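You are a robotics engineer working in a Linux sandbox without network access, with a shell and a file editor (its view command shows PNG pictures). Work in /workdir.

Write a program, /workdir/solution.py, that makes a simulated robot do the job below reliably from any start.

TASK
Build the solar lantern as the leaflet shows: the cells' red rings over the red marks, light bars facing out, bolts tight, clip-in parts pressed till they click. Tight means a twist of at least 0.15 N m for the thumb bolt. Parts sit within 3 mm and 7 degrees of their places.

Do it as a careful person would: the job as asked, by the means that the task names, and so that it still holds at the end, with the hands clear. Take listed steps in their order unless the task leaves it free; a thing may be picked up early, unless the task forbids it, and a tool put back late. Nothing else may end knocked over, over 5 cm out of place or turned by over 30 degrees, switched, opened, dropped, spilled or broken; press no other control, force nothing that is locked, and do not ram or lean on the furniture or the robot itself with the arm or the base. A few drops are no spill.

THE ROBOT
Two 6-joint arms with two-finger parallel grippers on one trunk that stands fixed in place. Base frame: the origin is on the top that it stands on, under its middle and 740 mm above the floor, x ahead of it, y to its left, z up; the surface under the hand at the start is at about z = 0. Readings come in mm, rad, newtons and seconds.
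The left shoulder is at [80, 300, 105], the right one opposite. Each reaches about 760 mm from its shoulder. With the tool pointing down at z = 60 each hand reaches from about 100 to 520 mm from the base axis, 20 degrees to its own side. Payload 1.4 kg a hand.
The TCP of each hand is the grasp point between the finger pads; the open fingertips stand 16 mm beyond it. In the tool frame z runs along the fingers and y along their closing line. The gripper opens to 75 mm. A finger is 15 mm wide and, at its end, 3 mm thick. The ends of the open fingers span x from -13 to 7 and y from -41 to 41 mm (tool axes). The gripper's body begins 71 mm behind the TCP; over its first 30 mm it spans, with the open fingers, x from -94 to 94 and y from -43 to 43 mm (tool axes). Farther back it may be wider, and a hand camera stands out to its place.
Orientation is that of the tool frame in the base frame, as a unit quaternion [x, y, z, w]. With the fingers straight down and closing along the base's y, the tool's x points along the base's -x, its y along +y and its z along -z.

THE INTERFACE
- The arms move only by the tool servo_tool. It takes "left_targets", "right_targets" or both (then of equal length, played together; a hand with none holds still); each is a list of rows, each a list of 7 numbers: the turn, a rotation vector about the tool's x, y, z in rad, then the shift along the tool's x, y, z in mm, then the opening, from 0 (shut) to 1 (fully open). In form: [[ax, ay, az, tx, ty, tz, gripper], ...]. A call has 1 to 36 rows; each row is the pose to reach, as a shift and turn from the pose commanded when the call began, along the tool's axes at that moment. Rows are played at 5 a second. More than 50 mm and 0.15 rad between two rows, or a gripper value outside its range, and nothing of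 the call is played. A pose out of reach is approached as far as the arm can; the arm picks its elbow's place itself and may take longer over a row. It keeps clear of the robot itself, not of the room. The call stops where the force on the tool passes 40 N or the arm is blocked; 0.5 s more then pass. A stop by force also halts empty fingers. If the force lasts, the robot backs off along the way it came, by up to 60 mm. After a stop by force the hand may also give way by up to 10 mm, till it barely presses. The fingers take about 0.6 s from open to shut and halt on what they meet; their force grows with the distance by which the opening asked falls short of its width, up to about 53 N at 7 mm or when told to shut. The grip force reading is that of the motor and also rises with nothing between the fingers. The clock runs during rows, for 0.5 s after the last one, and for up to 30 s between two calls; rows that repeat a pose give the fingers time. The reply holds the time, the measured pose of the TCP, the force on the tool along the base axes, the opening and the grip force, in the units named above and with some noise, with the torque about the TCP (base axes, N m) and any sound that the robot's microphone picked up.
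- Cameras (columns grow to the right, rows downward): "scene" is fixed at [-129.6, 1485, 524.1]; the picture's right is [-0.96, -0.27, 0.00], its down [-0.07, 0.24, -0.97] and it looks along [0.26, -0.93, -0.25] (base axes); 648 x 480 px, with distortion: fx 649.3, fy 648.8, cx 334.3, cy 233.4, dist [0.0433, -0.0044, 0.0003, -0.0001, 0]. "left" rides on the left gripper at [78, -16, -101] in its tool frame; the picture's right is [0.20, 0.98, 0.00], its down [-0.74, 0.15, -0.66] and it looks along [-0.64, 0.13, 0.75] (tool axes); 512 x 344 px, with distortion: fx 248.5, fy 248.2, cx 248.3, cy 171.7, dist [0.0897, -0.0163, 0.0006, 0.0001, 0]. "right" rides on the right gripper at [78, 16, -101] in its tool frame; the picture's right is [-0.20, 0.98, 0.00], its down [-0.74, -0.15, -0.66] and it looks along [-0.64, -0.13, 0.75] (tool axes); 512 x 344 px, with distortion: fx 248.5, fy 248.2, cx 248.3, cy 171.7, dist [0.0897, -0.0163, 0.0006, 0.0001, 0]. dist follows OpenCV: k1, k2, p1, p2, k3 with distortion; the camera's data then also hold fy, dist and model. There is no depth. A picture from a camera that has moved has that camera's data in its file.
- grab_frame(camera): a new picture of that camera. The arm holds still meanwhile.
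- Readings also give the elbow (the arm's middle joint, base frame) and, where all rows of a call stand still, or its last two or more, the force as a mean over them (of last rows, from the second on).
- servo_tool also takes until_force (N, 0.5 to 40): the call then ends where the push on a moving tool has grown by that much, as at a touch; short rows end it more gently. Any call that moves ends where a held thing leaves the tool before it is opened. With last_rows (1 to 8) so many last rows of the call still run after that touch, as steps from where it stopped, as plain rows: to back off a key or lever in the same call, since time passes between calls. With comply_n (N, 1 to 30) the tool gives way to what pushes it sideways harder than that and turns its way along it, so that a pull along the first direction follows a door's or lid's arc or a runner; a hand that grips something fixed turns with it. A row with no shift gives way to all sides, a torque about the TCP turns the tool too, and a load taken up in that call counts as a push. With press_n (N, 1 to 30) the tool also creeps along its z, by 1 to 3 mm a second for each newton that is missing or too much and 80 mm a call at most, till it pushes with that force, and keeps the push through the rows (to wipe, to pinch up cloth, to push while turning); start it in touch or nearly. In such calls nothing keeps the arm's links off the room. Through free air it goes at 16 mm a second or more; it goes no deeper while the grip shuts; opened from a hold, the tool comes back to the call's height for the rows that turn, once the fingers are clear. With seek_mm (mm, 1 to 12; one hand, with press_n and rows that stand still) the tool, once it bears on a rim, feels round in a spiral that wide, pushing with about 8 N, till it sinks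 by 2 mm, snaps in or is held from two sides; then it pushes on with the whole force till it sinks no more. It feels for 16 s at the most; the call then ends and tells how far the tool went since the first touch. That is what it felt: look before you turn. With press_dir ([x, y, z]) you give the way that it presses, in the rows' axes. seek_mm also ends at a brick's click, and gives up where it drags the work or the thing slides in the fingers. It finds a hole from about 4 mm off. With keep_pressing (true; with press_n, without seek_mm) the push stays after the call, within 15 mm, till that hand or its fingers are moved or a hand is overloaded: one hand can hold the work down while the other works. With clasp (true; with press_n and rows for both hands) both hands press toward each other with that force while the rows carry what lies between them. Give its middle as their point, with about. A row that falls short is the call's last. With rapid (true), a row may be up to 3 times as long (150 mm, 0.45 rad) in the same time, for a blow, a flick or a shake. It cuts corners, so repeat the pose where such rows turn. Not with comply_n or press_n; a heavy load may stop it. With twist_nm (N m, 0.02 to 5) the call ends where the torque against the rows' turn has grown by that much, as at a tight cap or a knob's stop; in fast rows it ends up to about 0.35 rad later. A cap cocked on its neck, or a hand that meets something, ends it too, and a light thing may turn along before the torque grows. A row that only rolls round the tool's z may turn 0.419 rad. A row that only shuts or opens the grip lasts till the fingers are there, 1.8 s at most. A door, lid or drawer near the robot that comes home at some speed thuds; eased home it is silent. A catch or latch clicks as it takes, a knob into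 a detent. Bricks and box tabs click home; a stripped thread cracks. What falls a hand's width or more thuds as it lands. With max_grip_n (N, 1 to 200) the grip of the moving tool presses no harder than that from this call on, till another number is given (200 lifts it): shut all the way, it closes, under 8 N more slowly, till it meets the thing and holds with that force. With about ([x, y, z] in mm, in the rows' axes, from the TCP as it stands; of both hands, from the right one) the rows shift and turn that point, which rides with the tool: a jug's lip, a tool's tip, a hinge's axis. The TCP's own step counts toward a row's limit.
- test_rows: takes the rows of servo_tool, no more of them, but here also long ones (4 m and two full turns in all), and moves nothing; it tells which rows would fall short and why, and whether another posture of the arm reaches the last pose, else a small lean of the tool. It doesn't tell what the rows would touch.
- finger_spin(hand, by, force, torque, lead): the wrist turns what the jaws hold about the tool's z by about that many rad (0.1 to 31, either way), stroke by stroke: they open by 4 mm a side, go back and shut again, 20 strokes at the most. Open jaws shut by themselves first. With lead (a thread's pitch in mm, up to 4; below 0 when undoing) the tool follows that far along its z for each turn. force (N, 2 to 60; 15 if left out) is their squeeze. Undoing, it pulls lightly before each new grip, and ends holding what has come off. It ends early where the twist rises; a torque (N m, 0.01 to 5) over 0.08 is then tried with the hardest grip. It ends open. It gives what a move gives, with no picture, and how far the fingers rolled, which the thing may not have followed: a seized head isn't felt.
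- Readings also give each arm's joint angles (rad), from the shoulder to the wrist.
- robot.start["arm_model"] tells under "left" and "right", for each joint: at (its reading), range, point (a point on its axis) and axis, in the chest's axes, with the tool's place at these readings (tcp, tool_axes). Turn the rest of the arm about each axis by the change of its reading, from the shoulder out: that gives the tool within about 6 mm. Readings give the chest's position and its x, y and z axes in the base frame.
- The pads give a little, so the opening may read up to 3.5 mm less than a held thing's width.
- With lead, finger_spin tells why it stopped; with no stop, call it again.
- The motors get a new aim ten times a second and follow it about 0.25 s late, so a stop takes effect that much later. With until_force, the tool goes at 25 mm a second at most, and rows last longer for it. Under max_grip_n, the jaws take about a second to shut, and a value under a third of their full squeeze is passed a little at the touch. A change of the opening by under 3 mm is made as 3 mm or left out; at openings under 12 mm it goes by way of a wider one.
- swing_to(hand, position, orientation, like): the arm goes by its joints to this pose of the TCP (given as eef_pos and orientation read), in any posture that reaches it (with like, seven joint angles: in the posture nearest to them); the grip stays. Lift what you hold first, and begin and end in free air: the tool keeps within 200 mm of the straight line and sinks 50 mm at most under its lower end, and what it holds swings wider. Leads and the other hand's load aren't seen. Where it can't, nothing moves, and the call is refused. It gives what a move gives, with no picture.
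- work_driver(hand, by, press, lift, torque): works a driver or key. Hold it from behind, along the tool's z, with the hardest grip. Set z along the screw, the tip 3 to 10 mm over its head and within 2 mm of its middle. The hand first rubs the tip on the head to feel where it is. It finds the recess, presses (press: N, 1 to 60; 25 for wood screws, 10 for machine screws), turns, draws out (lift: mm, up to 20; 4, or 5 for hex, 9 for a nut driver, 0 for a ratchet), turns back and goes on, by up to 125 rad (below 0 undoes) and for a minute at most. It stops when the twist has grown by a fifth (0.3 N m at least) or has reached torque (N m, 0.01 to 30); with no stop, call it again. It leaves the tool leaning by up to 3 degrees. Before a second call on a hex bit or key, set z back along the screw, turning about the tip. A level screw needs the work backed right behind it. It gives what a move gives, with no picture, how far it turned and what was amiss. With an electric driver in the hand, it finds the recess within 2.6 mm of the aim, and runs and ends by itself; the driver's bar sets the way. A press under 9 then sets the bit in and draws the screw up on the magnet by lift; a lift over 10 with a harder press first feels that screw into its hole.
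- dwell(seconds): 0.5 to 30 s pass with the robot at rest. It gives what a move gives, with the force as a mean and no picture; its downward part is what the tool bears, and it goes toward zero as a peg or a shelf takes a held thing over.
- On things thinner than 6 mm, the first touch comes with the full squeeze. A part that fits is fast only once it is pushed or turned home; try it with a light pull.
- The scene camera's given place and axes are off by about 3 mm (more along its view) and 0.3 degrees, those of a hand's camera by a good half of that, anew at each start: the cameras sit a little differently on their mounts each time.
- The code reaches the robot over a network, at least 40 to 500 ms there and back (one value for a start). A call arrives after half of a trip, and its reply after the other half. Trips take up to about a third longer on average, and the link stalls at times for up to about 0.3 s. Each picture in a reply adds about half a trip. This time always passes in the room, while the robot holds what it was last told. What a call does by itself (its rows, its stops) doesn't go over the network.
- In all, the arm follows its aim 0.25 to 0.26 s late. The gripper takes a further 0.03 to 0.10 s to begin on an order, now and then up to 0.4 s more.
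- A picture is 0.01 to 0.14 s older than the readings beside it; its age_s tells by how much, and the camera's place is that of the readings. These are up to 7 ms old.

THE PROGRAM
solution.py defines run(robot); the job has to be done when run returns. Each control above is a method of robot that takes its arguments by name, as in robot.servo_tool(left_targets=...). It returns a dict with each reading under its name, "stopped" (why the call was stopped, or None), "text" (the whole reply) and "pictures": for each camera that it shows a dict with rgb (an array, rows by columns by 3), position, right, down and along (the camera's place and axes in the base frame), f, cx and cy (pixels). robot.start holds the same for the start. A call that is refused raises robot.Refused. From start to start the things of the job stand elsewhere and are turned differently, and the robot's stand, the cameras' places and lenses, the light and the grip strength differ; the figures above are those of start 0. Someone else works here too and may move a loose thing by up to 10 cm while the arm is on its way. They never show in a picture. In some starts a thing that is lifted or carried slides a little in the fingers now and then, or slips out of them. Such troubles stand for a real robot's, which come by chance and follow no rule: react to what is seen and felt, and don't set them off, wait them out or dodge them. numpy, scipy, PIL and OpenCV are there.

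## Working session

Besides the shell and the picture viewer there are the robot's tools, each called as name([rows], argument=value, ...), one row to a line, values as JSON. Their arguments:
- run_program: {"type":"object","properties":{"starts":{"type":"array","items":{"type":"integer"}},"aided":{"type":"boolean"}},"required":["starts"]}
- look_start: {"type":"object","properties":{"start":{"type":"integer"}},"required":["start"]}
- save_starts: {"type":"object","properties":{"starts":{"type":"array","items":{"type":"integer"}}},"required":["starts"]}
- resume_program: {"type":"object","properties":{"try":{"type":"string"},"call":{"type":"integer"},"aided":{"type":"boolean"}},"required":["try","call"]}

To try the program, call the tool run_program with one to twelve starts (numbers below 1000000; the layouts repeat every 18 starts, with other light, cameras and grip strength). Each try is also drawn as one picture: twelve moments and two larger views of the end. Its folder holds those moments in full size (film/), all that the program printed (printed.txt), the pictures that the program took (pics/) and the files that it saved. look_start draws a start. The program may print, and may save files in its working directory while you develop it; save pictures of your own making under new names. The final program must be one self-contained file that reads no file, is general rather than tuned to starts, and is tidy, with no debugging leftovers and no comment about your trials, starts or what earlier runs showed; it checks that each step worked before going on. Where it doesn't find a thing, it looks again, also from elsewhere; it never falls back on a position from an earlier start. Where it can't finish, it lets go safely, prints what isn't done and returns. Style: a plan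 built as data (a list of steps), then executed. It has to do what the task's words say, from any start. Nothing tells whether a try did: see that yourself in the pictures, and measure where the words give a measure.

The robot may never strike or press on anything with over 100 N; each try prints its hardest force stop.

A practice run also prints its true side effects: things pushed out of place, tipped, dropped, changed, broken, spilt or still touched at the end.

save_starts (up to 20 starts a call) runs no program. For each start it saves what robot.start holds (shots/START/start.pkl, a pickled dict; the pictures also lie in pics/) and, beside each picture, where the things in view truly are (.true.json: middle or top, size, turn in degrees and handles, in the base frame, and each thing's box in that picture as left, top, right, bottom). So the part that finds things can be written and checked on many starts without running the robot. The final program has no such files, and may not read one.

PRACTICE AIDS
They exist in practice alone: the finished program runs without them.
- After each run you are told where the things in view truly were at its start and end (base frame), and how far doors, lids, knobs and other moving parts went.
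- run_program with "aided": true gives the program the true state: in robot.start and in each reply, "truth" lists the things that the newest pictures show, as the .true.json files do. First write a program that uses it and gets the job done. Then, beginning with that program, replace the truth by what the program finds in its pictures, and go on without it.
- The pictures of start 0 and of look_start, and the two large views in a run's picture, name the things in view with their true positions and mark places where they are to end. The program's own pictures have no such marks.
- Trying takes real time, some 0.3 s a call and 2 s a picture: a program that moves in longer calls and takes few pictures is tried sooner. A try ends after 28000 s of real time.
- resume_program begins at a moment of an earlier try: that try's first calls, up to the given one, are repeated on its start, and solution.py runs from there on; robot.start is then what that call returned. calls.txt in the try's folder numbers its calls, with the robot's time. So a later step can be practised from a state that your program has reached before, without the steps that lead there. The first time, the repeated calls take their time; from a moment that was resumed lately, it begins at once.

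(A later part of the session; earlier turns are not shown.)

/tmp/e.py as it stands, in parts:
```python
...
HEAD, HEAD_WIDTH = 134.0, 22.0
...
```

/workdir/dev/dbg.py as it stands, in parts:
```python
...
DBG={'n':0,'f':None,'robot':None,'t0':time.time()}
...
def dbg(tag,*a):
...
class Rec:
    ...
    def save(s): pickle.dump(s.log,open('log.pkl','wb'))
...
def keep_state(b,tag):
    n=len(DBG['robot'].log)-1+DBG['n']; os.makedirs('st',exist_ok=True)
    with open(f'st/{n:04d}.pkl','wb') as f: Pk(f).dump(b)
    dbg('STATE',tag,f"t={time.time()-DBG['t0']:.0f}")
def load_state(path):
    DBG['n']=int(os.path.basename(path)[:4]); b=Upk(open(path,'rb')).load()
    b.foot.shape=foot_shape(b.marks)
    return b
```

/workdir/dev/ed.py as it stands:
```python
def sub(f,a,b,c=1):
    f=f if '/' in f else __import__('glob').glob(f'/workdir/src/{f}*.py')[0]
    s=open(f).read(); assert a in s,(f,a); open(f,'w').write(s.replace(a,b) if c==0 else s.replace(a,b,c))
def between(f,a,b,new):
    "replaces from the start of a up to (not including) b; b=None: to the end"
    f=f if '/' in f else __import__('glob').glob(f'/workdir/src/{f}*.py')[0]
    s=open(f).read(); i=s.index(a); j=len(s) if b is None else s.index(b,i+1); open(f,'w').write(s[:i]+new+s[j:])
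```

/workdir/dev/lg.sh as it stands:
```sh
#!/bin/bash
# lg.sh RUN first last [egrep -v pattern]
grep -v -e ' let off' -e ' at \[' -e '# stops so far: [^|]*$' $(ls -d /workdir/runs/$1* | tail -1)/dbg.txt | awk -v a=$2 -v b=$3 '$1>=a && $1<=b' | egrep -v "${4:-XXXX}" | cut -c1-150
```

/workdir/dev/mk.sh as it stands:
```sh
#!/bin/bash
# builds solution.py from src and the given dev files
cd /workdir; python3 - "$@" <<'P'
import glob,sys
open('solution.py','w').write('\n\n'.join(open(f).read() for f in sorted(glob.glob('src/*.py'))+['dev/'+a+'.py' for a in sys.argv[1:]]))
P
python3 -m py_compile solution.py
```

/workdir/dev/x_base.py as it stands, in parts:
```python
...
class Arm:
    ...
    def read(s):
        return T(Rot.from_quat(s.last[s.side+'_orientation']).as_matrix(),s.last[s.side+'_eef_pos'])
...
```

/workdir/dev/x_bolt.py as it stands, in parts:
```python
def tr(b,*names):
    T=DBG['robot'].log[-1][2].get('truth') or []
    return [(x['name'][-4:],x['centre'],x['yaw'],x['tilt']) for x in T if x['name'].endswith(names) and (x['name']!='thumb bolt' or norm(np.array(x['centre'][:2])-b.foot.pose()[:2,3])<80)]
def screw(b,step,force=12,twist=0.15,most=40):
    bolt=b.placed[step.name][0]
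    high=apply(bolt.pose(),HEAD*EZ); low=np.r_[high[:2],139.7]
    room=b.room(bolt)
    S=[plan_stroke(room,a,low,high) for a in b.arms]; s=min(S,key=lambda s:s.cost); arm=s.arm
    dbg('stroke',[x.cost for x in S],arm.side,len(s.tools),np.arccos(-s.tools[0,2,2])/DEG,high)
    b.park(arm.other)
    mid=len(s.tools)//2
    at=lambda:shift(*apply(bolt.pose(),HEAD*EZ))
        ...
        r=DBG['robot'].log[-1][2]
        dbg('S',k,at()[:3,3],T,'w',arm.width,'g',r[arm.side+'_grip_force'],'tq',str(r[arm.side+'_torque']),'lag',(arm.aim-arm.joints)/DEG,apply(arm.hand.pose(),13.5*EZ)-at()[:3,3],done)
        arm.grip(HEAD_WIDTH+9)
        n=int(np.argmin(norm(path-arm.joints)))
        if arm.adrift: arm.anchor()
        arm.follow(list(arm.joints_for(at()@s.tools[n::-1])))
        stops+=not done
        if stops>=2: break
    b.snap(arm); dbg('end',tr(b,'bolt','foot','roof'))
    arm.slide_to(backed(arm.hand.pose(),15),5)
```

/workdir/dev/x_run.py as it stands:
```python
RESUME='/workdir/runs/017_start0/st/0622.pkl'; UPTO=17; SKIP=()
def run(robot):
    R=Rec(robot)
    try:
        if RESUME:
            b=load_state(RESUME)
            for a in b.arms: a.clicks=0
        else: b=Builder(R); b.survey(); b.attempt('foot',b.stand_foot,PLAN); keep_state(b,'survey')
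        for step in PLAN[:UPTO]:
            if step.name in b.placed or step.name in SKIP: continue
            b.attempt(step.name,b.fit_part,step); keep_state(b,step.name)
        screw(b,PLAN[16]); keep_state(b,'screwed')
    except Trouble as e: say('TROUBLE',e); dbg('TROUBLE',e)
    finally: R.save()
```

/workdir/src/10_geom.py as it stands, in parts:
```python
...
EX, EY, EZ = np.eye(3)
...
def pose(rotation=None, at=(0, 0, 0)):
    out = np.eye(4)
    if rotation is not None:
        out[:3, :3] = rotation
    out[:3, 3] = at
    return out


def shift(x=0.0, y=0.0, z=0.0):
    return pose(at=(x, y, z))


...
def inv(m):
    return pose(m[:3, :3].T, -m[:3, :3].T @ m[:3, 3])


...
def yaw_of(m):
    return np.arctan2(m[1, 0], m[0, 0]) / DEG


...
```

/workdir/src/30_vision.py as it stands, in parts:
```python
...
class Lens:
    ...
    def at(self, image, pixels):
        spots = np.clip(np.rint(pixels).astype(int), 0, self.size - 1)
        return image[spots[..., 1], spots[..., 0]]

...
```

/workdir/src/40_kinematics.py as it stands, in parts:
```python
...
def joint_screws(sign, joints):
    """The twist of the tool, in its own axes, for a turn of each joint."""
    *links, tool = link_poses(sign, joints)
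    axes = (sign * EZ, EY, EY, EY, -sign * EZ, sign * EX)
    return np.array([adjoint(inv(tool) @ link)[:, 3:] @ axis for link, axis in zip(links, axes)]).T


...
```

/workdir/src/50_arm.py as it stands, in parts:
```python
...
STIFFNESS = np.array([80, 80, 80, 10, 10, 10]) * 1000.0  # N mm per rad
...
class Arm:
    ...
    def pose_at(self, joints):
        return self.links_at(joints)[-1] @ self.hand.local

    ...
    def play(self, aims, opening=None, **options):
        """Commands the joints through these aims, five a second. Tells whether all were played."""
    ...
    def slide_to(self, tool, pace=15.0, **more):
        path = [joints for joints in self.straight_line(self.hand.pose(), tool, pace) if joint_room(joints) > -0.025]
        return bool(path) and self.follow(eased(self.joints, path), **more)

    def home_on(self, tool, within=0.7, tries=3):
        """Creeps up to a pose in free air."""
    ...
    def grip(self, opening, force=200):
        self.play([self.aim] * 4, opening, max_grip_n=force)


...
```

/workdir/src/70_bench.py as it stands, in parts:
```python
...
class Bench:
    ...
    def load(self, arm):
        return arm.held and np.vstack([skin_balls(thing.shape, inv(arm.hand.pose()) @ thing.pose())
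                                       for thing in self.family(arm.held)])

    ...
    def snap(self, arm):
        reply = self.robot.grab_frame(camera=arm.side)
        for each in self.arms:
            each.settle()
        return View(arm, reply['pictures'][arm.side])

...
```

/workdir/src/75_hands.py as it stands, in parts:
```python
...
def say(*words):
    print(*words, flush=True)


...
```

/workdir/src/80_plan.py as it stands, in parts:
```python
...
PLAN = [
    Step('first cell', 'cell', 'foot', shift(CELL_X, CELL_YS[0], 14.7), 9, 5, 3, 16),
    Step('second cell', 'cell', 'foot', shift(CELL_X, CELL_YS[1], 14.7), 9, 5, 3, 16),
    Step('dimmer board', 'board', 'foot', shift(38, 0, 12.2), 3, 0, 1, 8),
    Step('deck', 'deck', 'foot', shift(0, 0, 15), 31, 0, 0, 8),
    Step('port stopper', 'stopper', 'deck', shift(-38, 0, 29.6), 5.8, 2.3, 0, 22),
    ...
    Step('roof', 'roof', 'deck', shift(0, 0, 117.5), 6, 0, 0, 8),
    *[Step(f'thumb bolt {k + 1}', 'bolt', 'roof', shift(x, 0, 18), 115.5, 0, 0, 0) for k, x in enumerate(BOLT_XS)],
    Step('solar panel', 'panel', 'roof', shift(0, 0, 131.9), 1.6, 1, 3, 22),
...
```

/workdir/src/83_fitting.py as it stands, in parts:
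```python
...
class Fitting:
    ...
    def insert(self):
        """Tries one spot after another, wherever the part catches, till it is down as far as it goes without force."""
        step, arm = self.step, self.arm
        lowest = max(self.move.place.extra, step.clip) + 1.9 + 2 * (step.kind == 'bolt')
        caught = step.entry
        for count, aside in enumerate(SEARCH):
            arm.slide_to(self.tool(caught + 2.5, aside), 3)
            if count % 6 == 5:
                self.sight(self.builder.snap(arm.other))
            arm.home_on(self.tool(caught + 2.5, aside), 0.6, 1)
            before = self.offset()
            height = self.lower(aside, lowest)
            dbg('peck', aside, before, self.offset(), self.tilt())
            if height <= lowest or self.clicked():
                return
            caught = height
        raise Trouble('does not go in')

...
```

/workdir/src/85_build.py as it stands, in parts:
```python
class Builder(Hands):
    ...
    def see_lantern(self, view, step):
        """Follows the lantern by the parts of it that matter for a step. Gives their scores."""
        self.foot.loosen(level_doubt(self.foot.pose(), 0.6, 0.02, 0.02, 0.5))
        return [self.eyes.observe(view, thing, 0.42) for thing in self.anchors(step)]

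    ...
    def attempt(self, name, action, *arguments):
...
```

```bash
cd /workdir; dev/lg.sh 020 622 900 'pre|held|after|pushed' | grep -v ' S ' | cut -c1-120 | head -90; grep ' S ' runs/020*/dbg.txt | cut -c1-250; grep -e ' end ' -e '#' runs/020*/dbg.txt | tail -5
```

```text
622 plan mirror disc right c5.8 w49 | lean 6 x0 o67 c0.6 | lean 6 x0 o61 c1.7
634 width 47.30 49
640 sight r 0.84 [0.27 0.73 0.70] 0.40 [ 0.1  2.  23.3] [0.2 0.4 0.4]
640 sight l 0.50 [0.80 0.73 0.83] 11.31 [ 1.1  2.  24. ] [-0.2 -0.7  0.2]
640 doubt 0.59
643 sight r 0.82 [0.46 0.74 0.71] 1.43 [-0.   1.1  9.6] [0.  0.5 0.7]
643 sight l 0.71 [0.70 0.73 0.79] 6.00 [-0.1  1.5  9.1] [0.1 0.7 0.1]
646 peck [0. 0.] [ 0.8 -0.5 10.2] [-1.4  0.3 -0. ] [-0.4  0.2  0.2]
651 STATE mirror disc t=42
651 plan pillar 1 right c2.4 w14 | lean 18 x0 o32 c0.6 | lean 18 x0 o26 c0.5
659 width 12.70 14
665 sight r 0.50 [0.83 0.75] 0.15 [-2.5 -0.  16.9] [-0.   0.5  0.2]
665 sight l 0.72 [0.63 0.74] 5.24 [-3.2 -1.4 18. ] [-0.1  0.7  0.4]
665 doubt 0.61
668 sight r 0.48 [0.81 0.75] 0.66 [-0.4  0.1 10.1] [-0.2  0.1 -0.2]
668 sight l 0.72 [0.83 0.73] 4.70 [-0.7  0.2 10.2] [-0.3  0.1 -0.6]
671 peck [0. 0.] [-0.5 -0.4  8.5] [-0.2 -0.6  1.3] [-0.2  0.2 -0.1]
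676 STATE pillar 1 t=82
676 plan pillar 2 right c2.8 w14 | lean 18 x0 o32 c1.0 | lean 18 x0 o26 c0.6
684 width 12.70 14
691 sight r 0.58 [None None] 1.91 [ 1.2  2.6 20.7] [ 0.4 -0.2  0.4]
691 sight l 0.53 [0.68 0.76] 5.45 [-0.   3.2 21.7] [-0.   0.6  1.1]
691 doubt 0.88
694 sight r 0.56 [None None] 1.27 [-0.1  3.1 21.3] [-0.1  0.6  1.2]
694 sight l 0.60 [0.83 0.75] 3.51 [-0.3  3.7 21.7] [-0.1  0.5  0.8]
694 doubt 0.76
697 sight r 0.51 [None None] 0.82 [ 0.2 -1.3  9.2] [-0.3  0.3 -0.3]
697 sight l 0.69 [0.77 0.71] 19.31 [-0.2 -0.4  8.5] [-0.2  0.4 -0.3]
700 peck [0. 0.] [-0.7 -0.7  8.2] [-0.9  0.3  1.7] [-0.2 -0.1  0.2]
705 STATE pillar 2 t=131
705 plan roof left c3.9 w56 | lean 24 x0 o74 c1.3 | lean 24 x0 o68 c1.0
712 width 55.80 56
720 sight l 0.71 [None None] 0.80 [-2.5  2.2 13.6] [0.3 0.5 0.1]
720 sight r 0.57 [0.51 0.55] 10.61 [-2.9  1.7 13.6] [-0.9  0.5 -0.1]
720 doubt 0.81
723 sight l 0.70 [None None] 0.58 [-3.2  1.9 13.1] [-0.8  0.4 -0.2]
723 sight r 0.65 [0.58 0.57] 12.23 [-2.6  2.3 13.3] [-0.9  0.8 -0.3]
723 doubt 0.72
726 sight l 0.69 [None None] 0.90 [-2.   1.2  8.7] [ 0.1  0.4 -0.1]
726 sight r 0.60 [0.64 0.60] 5.20 [-1.8  1.5  8.6] [ 0.1  0.6 -0. ]
729 peck [0. 0.] [-0.1  0.2  7.7] [ 3.  -1.   4.6] [-0.3 -0.8  0.3]
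732 peck [-0.3  0.3] [-0.9  1.   6.6] [ 3.3 -0.9  3.6] [ 0.1 -1.5 -0.2]
735 peck [ 0.1 -0.6] [-1.2 -1.2  5.6] [ 2.7 -0.   2.3] [-0.2 -0.8 -0. ]
738 peck [0.4 0.6] [0.6 0.2 4.3] [2.3 0.3 2. ] [-0.3 -0.6  0.1]
741 peck [-0.8 -0.1] [-1.2 -1.2  6.9] [6.4 1.5 8.3] [ 0.5 -2.5 -0. ]
744 sight l 0.69 [None None] 0.54 [-0.3  0.4  9.3] [ 0.   0.4 -0.1]
744 sight r 0.58 [0.43 0.68] 3.88 [-0.1  0.8  9. ] [0.1 0.5 0. ]
746 peck [ 0.8 -0.5] [-0.3 -1.  11.7] [1.2 0.5 1.7] [0.3 0.1 0. ]
753 STATE roof t=276
753 plan thumb bolt 1 right c4.2 w22 | lean 36 x0 o40 c0.8 | lean 35 x0 o34 c1.0
761 width 20.50 22
768 sight r 0.89 [None None 0.85] 7.08 [  0.4  -1.1 127.6] [-0.6  0.5 -0.1]
768 sight l 0.82 [0.83 0.76 0.81] 22.71 [  4.4   1.2 126.9] [ 0.4 -0.7  0.2]
768 doubt 0.75
771 sight r 0.89 [None None 0.85] 1.40 [ -1.9   1.8 117.8] [0.1 0.1 0.2]
771 sight l 0.78 [0.81 0.74 0.81] 6.06 [ -1.    1.2 117.8] [ 0.1 -0.1  0.3]
787 peck [0. 0.] [  0.4  -0.  118. ] [ 0.1 -0.8  1.3] [-0.3  0.1 -0.1]
792 STATE thumb bolt 1 t=366
792 stroke [5.79 4.53] right 18 10.00 [257.1   4.9 146.5]
797 turn r [None 0.66 0.78] 0.86
821 turn r [None 0.67 0.78] 0.85
845 turn r [None 0.69 0.75] 0.84
869 turn r [None 0.69 0.76] 0.83
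893 turn r [None 0.64 0.76] 0.81
896 # stopped in row 17 (right hand): the torque grew by the amount asked; the commanded pose is now the measured one
800 S 0 [256.6   5.9 145.6] [[foot [306.00 31.00 10.00] 21.00 0] [roof [306.00 30.00 126.00] 20.00 0] [bolt [250.00 9.00 82.00] -25.00 0]] w 21.10 g 8.50 tq [0.02, 0.0, 0.05] lag [-0.2  0.7  0.1  0.2 -0.4  0.5] [ 3.  -2.  -1.5] True
806 S 1 [256.3   6.3 144.9] [[foot [306.00 31.00 10.00] 21.00 0] [roof [306.00 30.00 126.00] 20.00 0] [bolt [250.00 10.00 82.00] -161.00 0]] w 20.60 g 8.60 tq [0.1, -0.07, 0.05] lag [-0.2  0.8  0.1 -0.  -0.3  0.3] [ 2.8 -2.  -0.8] True
812 S 2 [256.1   6.5 144.4] [[foot [306.00 31.00 10.00] 21.00 0] [roof [305.00 30.00 126.00] 20.00 0] [bolt [249.00 10.00 81.00] 66.00 0]] w 21.00 g 11.80 tq [0.0, -0.08, 0.06] lag [-0.   0.5 -0.   0.2  0.   0.9] [ 2.6 -2.5 -3.1] True
818 S 3 [256.    6.6 143.7] [[foot [306.00 31.00 10.00] 21.00 0] [roof [305.00 30.00 126.00] 20.00 0] [bolt [249.00 10.00 81.00] -70.00 0]] w 20.60 g 13.00 tq [-0.02, -0.02, 0.1] lag [-0.2  0.8  0.1  0.2 -0.4  0.7] [ 2.9 -2.2 -1.6] True
824 S 4 [256.    6.6 143.4] [[foot [305.00 31.00 10.00] 20.00 0] [roof [305.00 30.00 126.00] 20.00 0] [bolt [249.00 10.00 81.00] 155.00 0]] w 21.00 g 11.60 tq [-0.01, 0.02, 0.07] lag [-0.2  0.8  0.1  0.1 -0.5  0.5] [ 3.2 -2.4 -1.3] True
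830 S 5 [255.5   6.8 143. ] [[foot [305.00 31.00 10.00] 20.00 0] [roof [305.00 30.00 126.00] 20.00 0] [bolt [249.00 10.00 80.00] 19.00 0]] w 20.60 g 9.20 tq [0.0, -0.08, 0.05] lag [ 0.   1.1 -0.1  0.4 -0.5  0.7] [ 5.  -2.7 -0.6] True
836 S 6 [255.5   7.1 142.9] [[foot [305.00 31.00 10.00] 20.00 0] [roof [305.00 31.00 126.00] 20.00 0] [bolt [249.00 10.00 80.00] -114.00 0]] w 21.00 g 12.20 tq [-0.02, -0.02, 0.03] lag [-0.   0.8 -0.2  0.3 -0.1  0.6] [ 3.1 -2.7 -2.6] True
842 S 7 [255.5   7.  142.4] [[foot [305.00 31.00 10.00] 20.00 0] [roof [305.00 31.00 126.00] 20.00 0] [bolt [249.00 10.00 80.00] 109.00 0]] w 20.60 g 8.10 tq [0.08, -0.02, 0.03] lag [-0.2  0.6  0.2  0.2 -0.6  0.5] [ 3.7 -2.3 -1.8] True
848 S 8 [255.4   7.1 142.4] [[foot [305.00 31.00 10.00] 20.00 0] [roof [305.00 31.00 126.00] 20.00 0] [bolt [249.00 10.00 79.00] -24.00 0]] w 21.00 g 11.00 tq [0.07, 0.0, 0.04] lag [-0.2  0.8 -0.   0.3 -0.5  0.5] [ 3.4 -2.5 -1.7] True
854 S 9 [255.1   7.3 141.8] [[foot [305.00 31.00 10.00] 20.00 0] [roof [305.00 31.00 126.00] 20.00 0] [bolt [249.00 10.00 79.00] -159.00 0]] w 20.60 g 13.40 tq [0.0, -0.04, 0.07] lag [-0.1  0.7  0.2  0.3 -0.5  0.8] [ 3.9 -2.7 -1.2] True
860 S 10 [255.1   7.3 141.5] [[foot [305.00 31.00 10.00] 20.00 0] [roof [305.00 31.00 126.00] 20.00 0] [bolt [249.00 10.00 79.00] 66.00 0]] w 21.10 g 11.80 tq [0.09, -0.07, 0.09] lag [ 0.   0.5  0.3  0.1 -0.3  0.6] [ 3.9 -2.7 -2.5] True
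866 S 11 [254.7   7.7 141. ] [[foot [305.00 31.00 10.00] 20.00 0] [roof [305.00 31.00 126.00] 20.00 0] [bolt [249.00 10.00 79.00] -70.00 0]] w 20.60 g 12.60 tq [0.02, -0.06, 0.04] lag [ 0.   0.6 -0.2  0.5 -0.3  1. ] [ 4.1 -2.8 -3.6] True
872 S 12 [254.5   7.6 140.7] [[foot [305.00 31.00 10.00] 20.00 0] [roof [305.00 30.00 126.00] 20.00 0] [bolt [248.00 10.00 78.00] 155.00 0]] w 21.00 g 15.20 tq [0.01, -0.05, 0.06] lag [-0.1  0.7 -0.1  0.2 -0.5  0.8] [ 4.1 -3.  -2.4] True
878 S 13 [253.6   7.5 140.4] [[foot [304.00 29.00 10.00] 18.00 0] [roof [304.00 29.00 126.00] 18.00 0] [bolt [248.00 10.00 78.00] 19.00 0]] w 20.60 g 8.60 tq [0.02, -0.07, 0.05] lag [-0.2  0.8  0.1  0.2 -0.7  0.6] [ 4.2 -2.7 -1.5] True
884 S 14 [253.3   7.2 140.2] [[foot [304.00 29.00 10.00] 18.00 0] [roof [304.00 29.00 126.00] 18.00 0] [bolt [248.00 10.00 78.00] -114.00 0]] w 21.00 g 11.70 tq [-0.02, -0.04, 0.05] lag [-0.   0.9  0.3  0.2 -0.6  1. ] [ 5.2 -2.2  0.4] True
890 S 15 [253.    7.6 139.9] [[foot [304.00 29.00 10.00] 18.00 0] [roof [304.00 29.00 126.00] 18.00 0] [bolt [247.00 10.00 77.00] 110.00 0]] w 20.50 g 12.80 tq [0.05, 0.02, 0.11] lag [-0.1  0.9  0.   0.3 -0.4  1.1] [ 3.8 -2.3 -1.2] True
896 S 16 [253.1   7.2 139.6] [[foot [304.00 29.00 10.00] 18.00 0] [roof [304.00 29.00 126.00] 18.00 0] [bolt [247.00 10.00 77.00] -23.00 0]] w 20.80 g 11.00 tq [-0.04, 0.06, -0.08] lag [0. 0. 0. 0. 0. 0.] [ 2.1 -0.4 -1.8] False
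903 S 17 [252.4   7.4 139.5] [[foot [304.00 29.00 10.00] 18.00 0] [roof [304.00 29.00 126.00] 17.00 0] [bolt [247.00 10.00 77.00] -43.00 0]] w 20.90 g 9.10 tq [0.01, 0.02, -0.1] lag [0. 0. 0. 0. 0. 0.] [ 3.7  0.8 -2. ] False
896 # stopped in row 17 (right hand): the torque grew by the amount asked; the commanded pose is now the measured one
903 # stopped in row 16 (right hand): the torque grew by the amount asked; the commanded pose is now the measured one
907 end [[foot [304.00 29.00 10.00] 18.00 0] [roof [304.00 28.00 126.00] 17.00 0] [bolt [247.00 11.00 77.00] -44.00 0]]
```

```bash
cd /workdir
python3 - <<'E'
exec(open('/workdir/dev/ed.py').read())
sub('80',"shift(x, 0, 18), 115.5, 0, 0, 0)","shift(x, 0, 12), 121.5, 0, 0, 0)")
sub('83'," + 2 * (step.kind == 'bolt')","")
sub('dev/x_bolt.py',"def screw(b,step,force=12,twist=0.15,most=40):","def screw(b,step,force=12,twist=0.15,most=40,tests=()):")
sub('dev/x_bolt.py',"    b.snap(arm); dbg('end'","""    for T,press in tests:
        arm.slide_to(at()@s.tools[mid-3],20); arm.home_on(at()@s.tools[mid-3],0.8,1)
        v=b.snap(arm); b.see_lantern(v,step); T0=tr(b,'bolt','foot')
        arm.home_on(at()@s.tools[mid-3],0.8,1)
        arm.grip(0,45); q0=arm.joints; h0=arm.hand.pose(); out=[]
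        for rep in range(3):
            q=arm.joints; R=arm.pose_at(q)[:3,:3]; f=-press*EZ@R
            w=joint_screws(arm.sign,q).T@np.r_[f,np.cross(13*EZ,f)-1000*T*EZ@R]/STIFFNESS
            way=joint_screws(arm.sign,q); d=np.linalg.solve(way,np.r_[np.cross(13*EZ,-EZ@R),-EZ@R])
            aim=q+w+np.where(d>0,*arm.lag)*(np.abs(d)>0.05)
            arm.play([arm.aim+(aim-arm.aim)*k for k in(.25,.5,.75,1,1,1)])
            r=DBG['robot'].log[-1][2]
            W=np.linalg.solve(joint_screws(arm.sign,arm.joints).T,STIFFNESS*(arm.aim-arm.joints)); R=arm.hand.pose()[:3,:3]
            out.append((f'{yaw_of(arm.hand.pose()@inv(h0)):.1f}',f"rd{r[arm.side+'_torque'][2]:.2f}",f'sp{(R@(W[3:]-np.cross(13*EZ,W[:3])))[2]/1000:.2f}'))
        arm.play([arm.aim+(arm.joints-arm.aim)*k for k in(.5,.85)])
        arm.grip(HEAD_WIDTH+9); b.snap(arm)
        dbg('T',T,press,out,[x[2] for x in T0],[x[2] for x in tr(b,'bolt','foot')])
    b.snap(arm); dbg('end'""")
open('/workdir/dev/x_run.py','w').write('''RESUME='/workdir/runs/020_start0/st/0907.pkl'
def run(robot):
    R=Rec(robot)
    try:
        b=load_state(RESUME)
        screw(b,PLAN[16],most=0,tests=[(.15,0),(.2,0),(.3,0),(.4,10)])
        step=PLAN[17]; b.attempt(step.name,b.fit_part,step); keep_state(b,step.name)
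        screw(b,step,tests=[(.2,0),(.3,0),(.4,0),(.5,0),(.5,12),(.7,20),(1.0,20)]); keep_state(b,'screwed')
        for step in PLAN[18:]:
            b.attempt(step.name,b.fit_part,step); keep_state(b,step.name)
    except Trouble as e: say('TROUBLE',e); dbg('TROUBLE',e)
    finally: R.save()
''')
E
ls runs/020*/st; dev/mk.sh dbg x_bolt x_run
```

```text
0651.pkl
0676.pkl
0705.pkl
0753.pkl
0792.pkl
0908.pkl
```

```bash
cd /workdir; sed -i 's/0907/0908/' dev/x_run.py; dev/mk.sh dbg x_bolt x_run; tail -3 runs/020*/calls.txt | cut -c1-150
```

```text
906 1714.7 s servo_tool
907 1714.9 s grab_frame
908 1716.7 s servo_tool
```

resume_program(try="020_start0", call=908, aided=true)

```text
start 0: the program ran to its end; ended at 1998 s after 177 calls; force stops 0; side effects: ln bolt1 is still touched; picture: runs/021_start0/film.png
truly, at the start (base frame, mm): lantern foot middle [282.0, 14.0, 10.0], turned 174.0 degrees; dimmer board middle [207.0, 176.0, 37.0], turned -122.0 degrees; lantern deck middle [415.0, 238.0, 20.0], turned -84.0 degrees; lamp core middle [410.0, 117.0, 19.0], turned -119.0 degrees; light bar middle [373.0, -101.0, 29.0], turned -95.0 degrees; light bar middle [369.0, -143.0, 29.0], turned -95.0 degrees; light bar middle [365.0, -185.0, 29.0], turned -95.0 degrees; light bar middle [361.0, -227.0, 29.0], turned -95.0 degrees; mirror disc middle [206.0, -87.0, 9.0], turned -91.0 degrees; lantern pillar middle [452.0, -160.0, 54.0], turned -83.0 degrees; lantern pillar middle [459.0, -208.0, 54.0], turned -83.0 degrees; lantern roof middle [501.0, 213.0, 8.0], turned -92.0 degrees; lantern cell middle [235.0, 248.0, 16.0], turned -122.0 degrees; lantern cell middle [265.0, 229.0, 16.0], turned 58.0 degrees; port stopper middle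 [264.0, -134.0, 6.0], turned 24.0 degrees; thumb bolt middle [466.0, -258.0, 74.0], turned -82.0 degrees
truly, at the end (base frame, mm): lantern foot middle [304.0, 29.0, 10.0], turned 18.0 degrees; lantern deck middle [304.0, 28.0, 35.0], turned 18.0 degrees; lamp core middle [304.0, 29.0, 59.0], turned -72.0 degrees; light bar middle [313.0, 32.0, 70.0], turned 108.0 degrees; light bar middle [300.0, 39.0, 70.0], turned -162.0 degrees; light bar middle [293.0, 25.0, 70.0], turned -72.0 degrees; lantern globe middle [304.0, 29.0, 72.0], turned -172.0 degrees; mirror disc middle [304.0, 29.0, 109.0], turned -62.0 degrees; lantern pillar middle [247.0, 10.0, 79.0], turned -87.0 degrees; lantern pillar middle [366.0, 39.0, 79.0], turned -133.0 degrees; lantern roof middle [480.0, 194.0, 8.0], turned -109.0 degrees; dimmer knob middle [340.0, 40.0, 44.0], turned 5.0 degrees; port stopper middle [268.0, 17.0, 38.0], turned 18.0 degrees; thumb bolt middle [247.0, 10.0, 77.0], turned -20.0 degrees; thumb bolt middle [358.0, 50.0, 113.0], turned -43.0 degrees; wide solar panel middle [306.0, 204.0, 22.0], turned -122.0 degrees
TROUBLE does not go in
```

```bash
cd /workdir; dev/lg.sh 021 900 1200 'pre|held|after|pushed' | cut -c1-200 | head -40; grep ' T ' runs/021*/dbg.txt; ls runs/021*/
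```

```text
908 stroke [5.25 4.16] right 20 10.00 [252.4   7.4 139.5]
922 T 0.15 0 [[-0.1 rd0.14 sp-0.18] [-0.1 rd0.08 sp-0.20] [-0.1 rd0.09 sp-0.20]] [19.00 -16.00] [19.00 -17.00]
933 T 0.20 0 [[-0.4 rd0.13 sp-0.19] [-0.8 rd0.12 sp-0.21] [-0.9 rd0.14 sp-0.23]] [19.00 -17.00] [18.00 -17.00]
943 T 0.30 0 [[-0.5 rd0.17 sp-0.30] [-0.9 rd0.24 sp-0.30] [-1.0 rd0.22 sp-0.33]] [18.00 -17.00] [18.00 -18.00]
954 T 0.40 10 [[-0.9 rd0.26 sp-0.33] [-1.8 rd0.24 sp-0.31] [-2.3 rd0.27 sp-0.35]] [18.00 -18.00] [18.00 -20.00]
955 end [[foot [304.00 29.00 10.00] 18.00 0] [roof [480.00 194.00 8.00] -109.00 0] [bolt [247.00 10.00 77.00] -20.00 0]]
956 plan thumb bolt 2 right c4.7 w22 | lean 42 x0 o40 c0.8 | lean 42 x0 o34 c1.3
962 width 20.40 22
970 sight r 0.90 [None None None] 5.23 [ -2.3  -1.1 133.5] [0.2 0.4 0. ]
970 sight l 0.78 [0.79 0.73 0.09] 18.17 [  2.9  -1.3 134.5] [ 0.8 -0.9  0.2]
970 doubt 0.80
973 sight r 0.90 [None None None] 3.03 [  2.7  -1.2 134.7] [ 0.7 -0.8  0.3]
973 sight l 0.77 [None None 0.11] 7.01 [  3.4  -0.2 134.8] [ 1.  -1.1  0.2]
973 doubt 1.40
976 sight r 0.90 [None None None] 2.92 [  3.1  -0.3 134.9] [ 0.8 -1.   0.3]
976 sight l 0.79 [0.79 0.74 0.08] 3.56 [  3.2  -1.2 134.9] [ 1.  -1.1  0.2]
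976 doubt 0.77
979 sight r 0.91 [None None None] 2.04 [  0.1  -0.5 125.7] [ 0.1  0.1 -0.1]
979 sight l 0.78 [0.82 0.74 0.07] 3.56 [  0.5  -0.2 125.4] [ 0.2 -0.1 -0. ]
983 peck [0. 0.] [ -0.1   0.9 121.2] [  6.1   8.6 111.6] [ 1.6 -1.3  0. ]
986 peck [-0.3  0.3] [  0.3   0.5 112.2] [  6.2   7.7 111.7] [ 1.5 -1.3  0.1]
989 peck [ 0.1 -0.6] [ -1.3  -0.6 114.2] [  4.3   3.9 111.8] [ 1.  -0.7  0. ]
992 peck [0.4 0.6] [ -0.2  -0.  114.1] [  5.7   5.1 111.5] [ 1.  -0.9  0.1]
995 peck [-0.8 -0.1] [ -1.3  -0.2 114.7] [  4.4   6.6 111.8] [ 1.3 -1.1 -0.1]
998 sight r 0.86 [None None None] 3.89 [  1.1  -1.5 113.4] [-0.4  0.1  0. ]
998 sight l 0.76 [0.84 0.75 0.07] 6.53 [  0.7  -2.2 113.1] [-0.4  0.   0.1]
1000 peck [ 0.8 -0.5] [  0.9   0.4 111.9] [  7.9   7.3 110.8] [ 1.7 -1.3 -0.1]
1002 peck [-0.3  1. ] [ -0.7   1.3 113.5] [  5.4   7.3 111.4] [ 1.3 -1.2  0.1]
1005 peck [-0.5 -1. ] [  0.   -1.5 115. ] [  2.4   4.8 111.7] [ 1.1 -0.6 -0.1]
1008 peck [1.1 0.4] [  0.4   0.2 115.1] [  6.    6.2 111.5] [ 1.1 -0.7  0.1]
1011 peck [-1.2  0.5] [ -1.    1.2 113.3] [  3.2   7.4 111.4] [ 1.3 -0.9  0.1]
1014 peck [ 0.6 -1.2] [  0.8  -1.7 112.9] [  5.    5.9 111.5] [ 1.3 -0.9 -0.2]
1017 sight r 0.88 [None None None] 4.26 [  1.9   0.7 114.2] [-0.1 -0.2 -0. ]
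1017 sight l 0.80 [0.83 0.71 0.09] 6.82 [  3.1   2.1 114.3] [ 0.3 -0.5  0.1]
1019 peck [0.4 1.3] [  0.    1.3 114.4] [  5.3   6.  111.6] [ 1.1 -0.8  0.1]
1022 peck [-1.3 -0.7] [ -0.5  -1.5 112.2] [  3.7   7.  111.7] [ 1.3 -1.2  0.1]
1025 peck [ 1.5 -0.3] [  2.5  -0.5 114.1] [  5.1   7.1 111.6] [ 1.3 -0.9  0.1]
1027 peck [-0.9  1.3] [ -1.3   1.8 113.6] [  4.5   7.2 111.6] [ 1.4 -1.   0. ]
1029 peck [-0.2 -1.6] [ -0.   -2.1 114.4] [  2.7   4.9 111.6] [ 1.1 -0.7  0. ]
1030 adrift [-0.1  1.2 -2.   1.5  0.4 -0.2]
922 T 0.15 0 [[-0.1 rd0.14 sp-0.18] [-0.1 rd0.08 sp-0.20] [-0.1 rd0.09 sp-0.20]] [19.00 -16.00] [19.00 -17.00]
933 T 0.20 0 [[-0.4 rd0.13 sp-0.19] [-0.8 rd0.12 sp-0.21] [-0.9 rd0.14 sp-0.23]] [19.00 -17.00] [18.00 -17.00]
943 T 0.30 0 [[-0.5 rd0.17 sp-0.30] [-0.9 rd0.24 sp-0.30] [-1.0 rd0.22 sp-0.33]] [18.00 -17.00] [18.00 -18.00]
954 T 0.40 10 [[-0.9 rd0.26 sp-0.33] [-1.8 rd0.24 sp-0.31] [-2.3 rd0.27 sp-0.35]] [18.00 -18.00] [18.00 -20.00]
calls.txt
dbg.txt
film
film.png
log.pkl
ov
pics
printed.txt
solution.py
```

View /workdir/runs/021_start0/film.png

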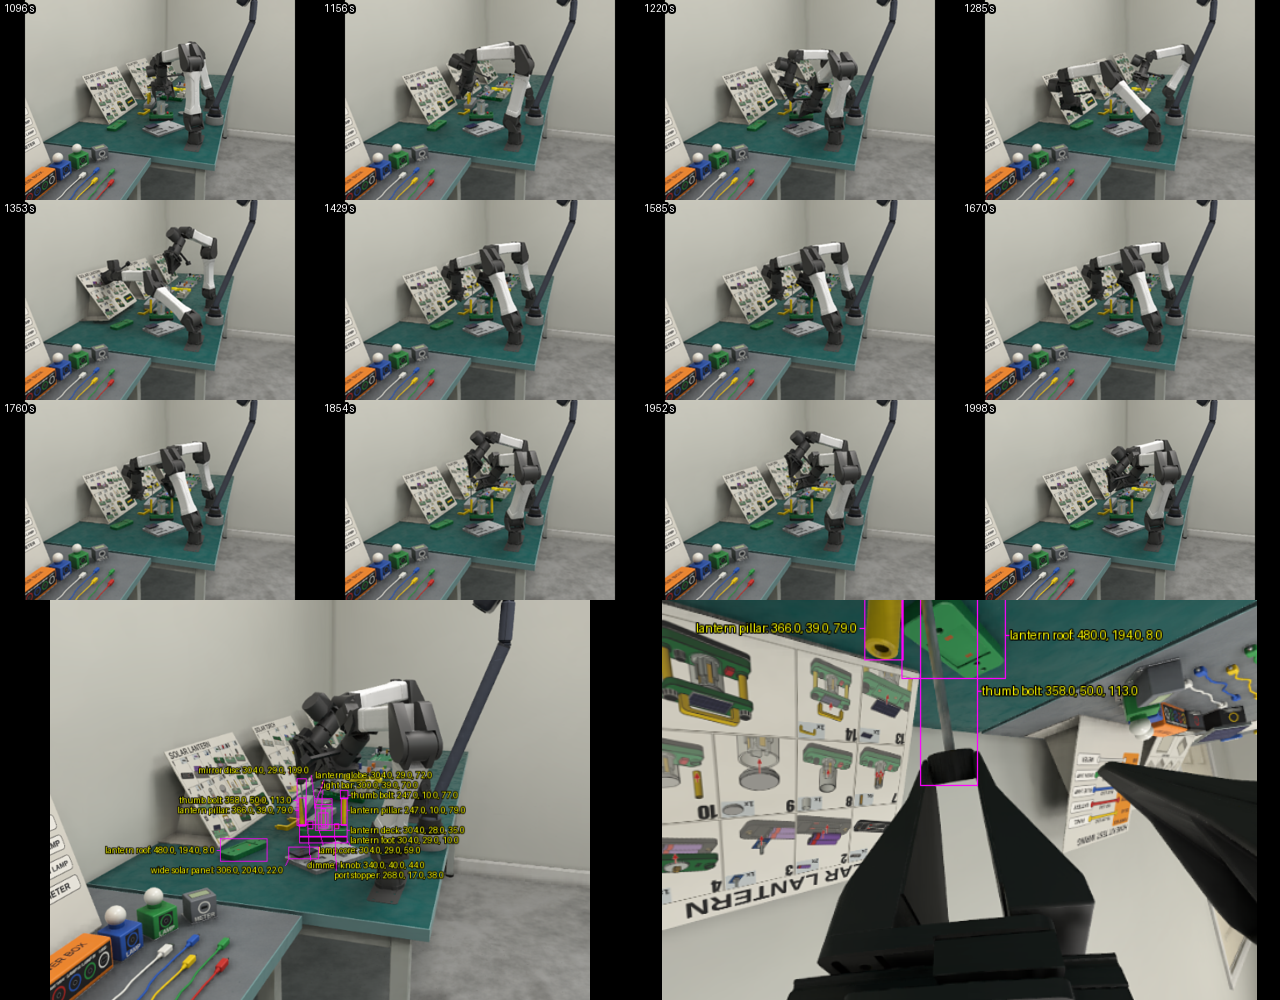

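```bash
cd /workdir
df -h /workdir | tail -1; du -sh runs; ls runs/020*/pics | head -5; ls runs/020*/pics | wc -l; du -sh runs/020*/*; python3 - <<'E'
import pickle
log=pickle.load(open('/workdir/runs/020_start0/log.pkl','rb'))
for n,k,r in log[::-1]:
    if n=='grab_frame':
        print([x for x in r['truth'] if 'bolt' in x['name']], list(r['pictures']['right'].keys())); break
E
```

```text
/dev/vda        252G  5.4G   76G   7% /
1.4G	runs
675_right.json
675_right.png
680_right.json
680_right.png
689_right.json
132
24K	runs/020_start0/calls.txt
12K	runs/020_start0/dbg.txt
2.6M	runs/020_start0/film
1.2M	runs/020_start0/film.png
35M	runs/020_start0/log.pkl
20M	runs/020_start0/ov
17M	runs/020_start0/pics
0	runs/020_start0/printed.txt
132K	runs/020_start0/solution.py
39M	runs/020_start0/st
[{'name': 'thumb bolt', 'centre': [247.0, 11.0, 77.0], 'size': [22.0, 22.0, 140.0], 'yaw': -44.0, 'tilt': 0, 'foot_top_z': [7.0, 147.0]}] ['position', 'right', 'down', 'along', 'f', 'cx', 'cy', 'fy', 'dist', 'model', 'age_s', 'rgb']
```

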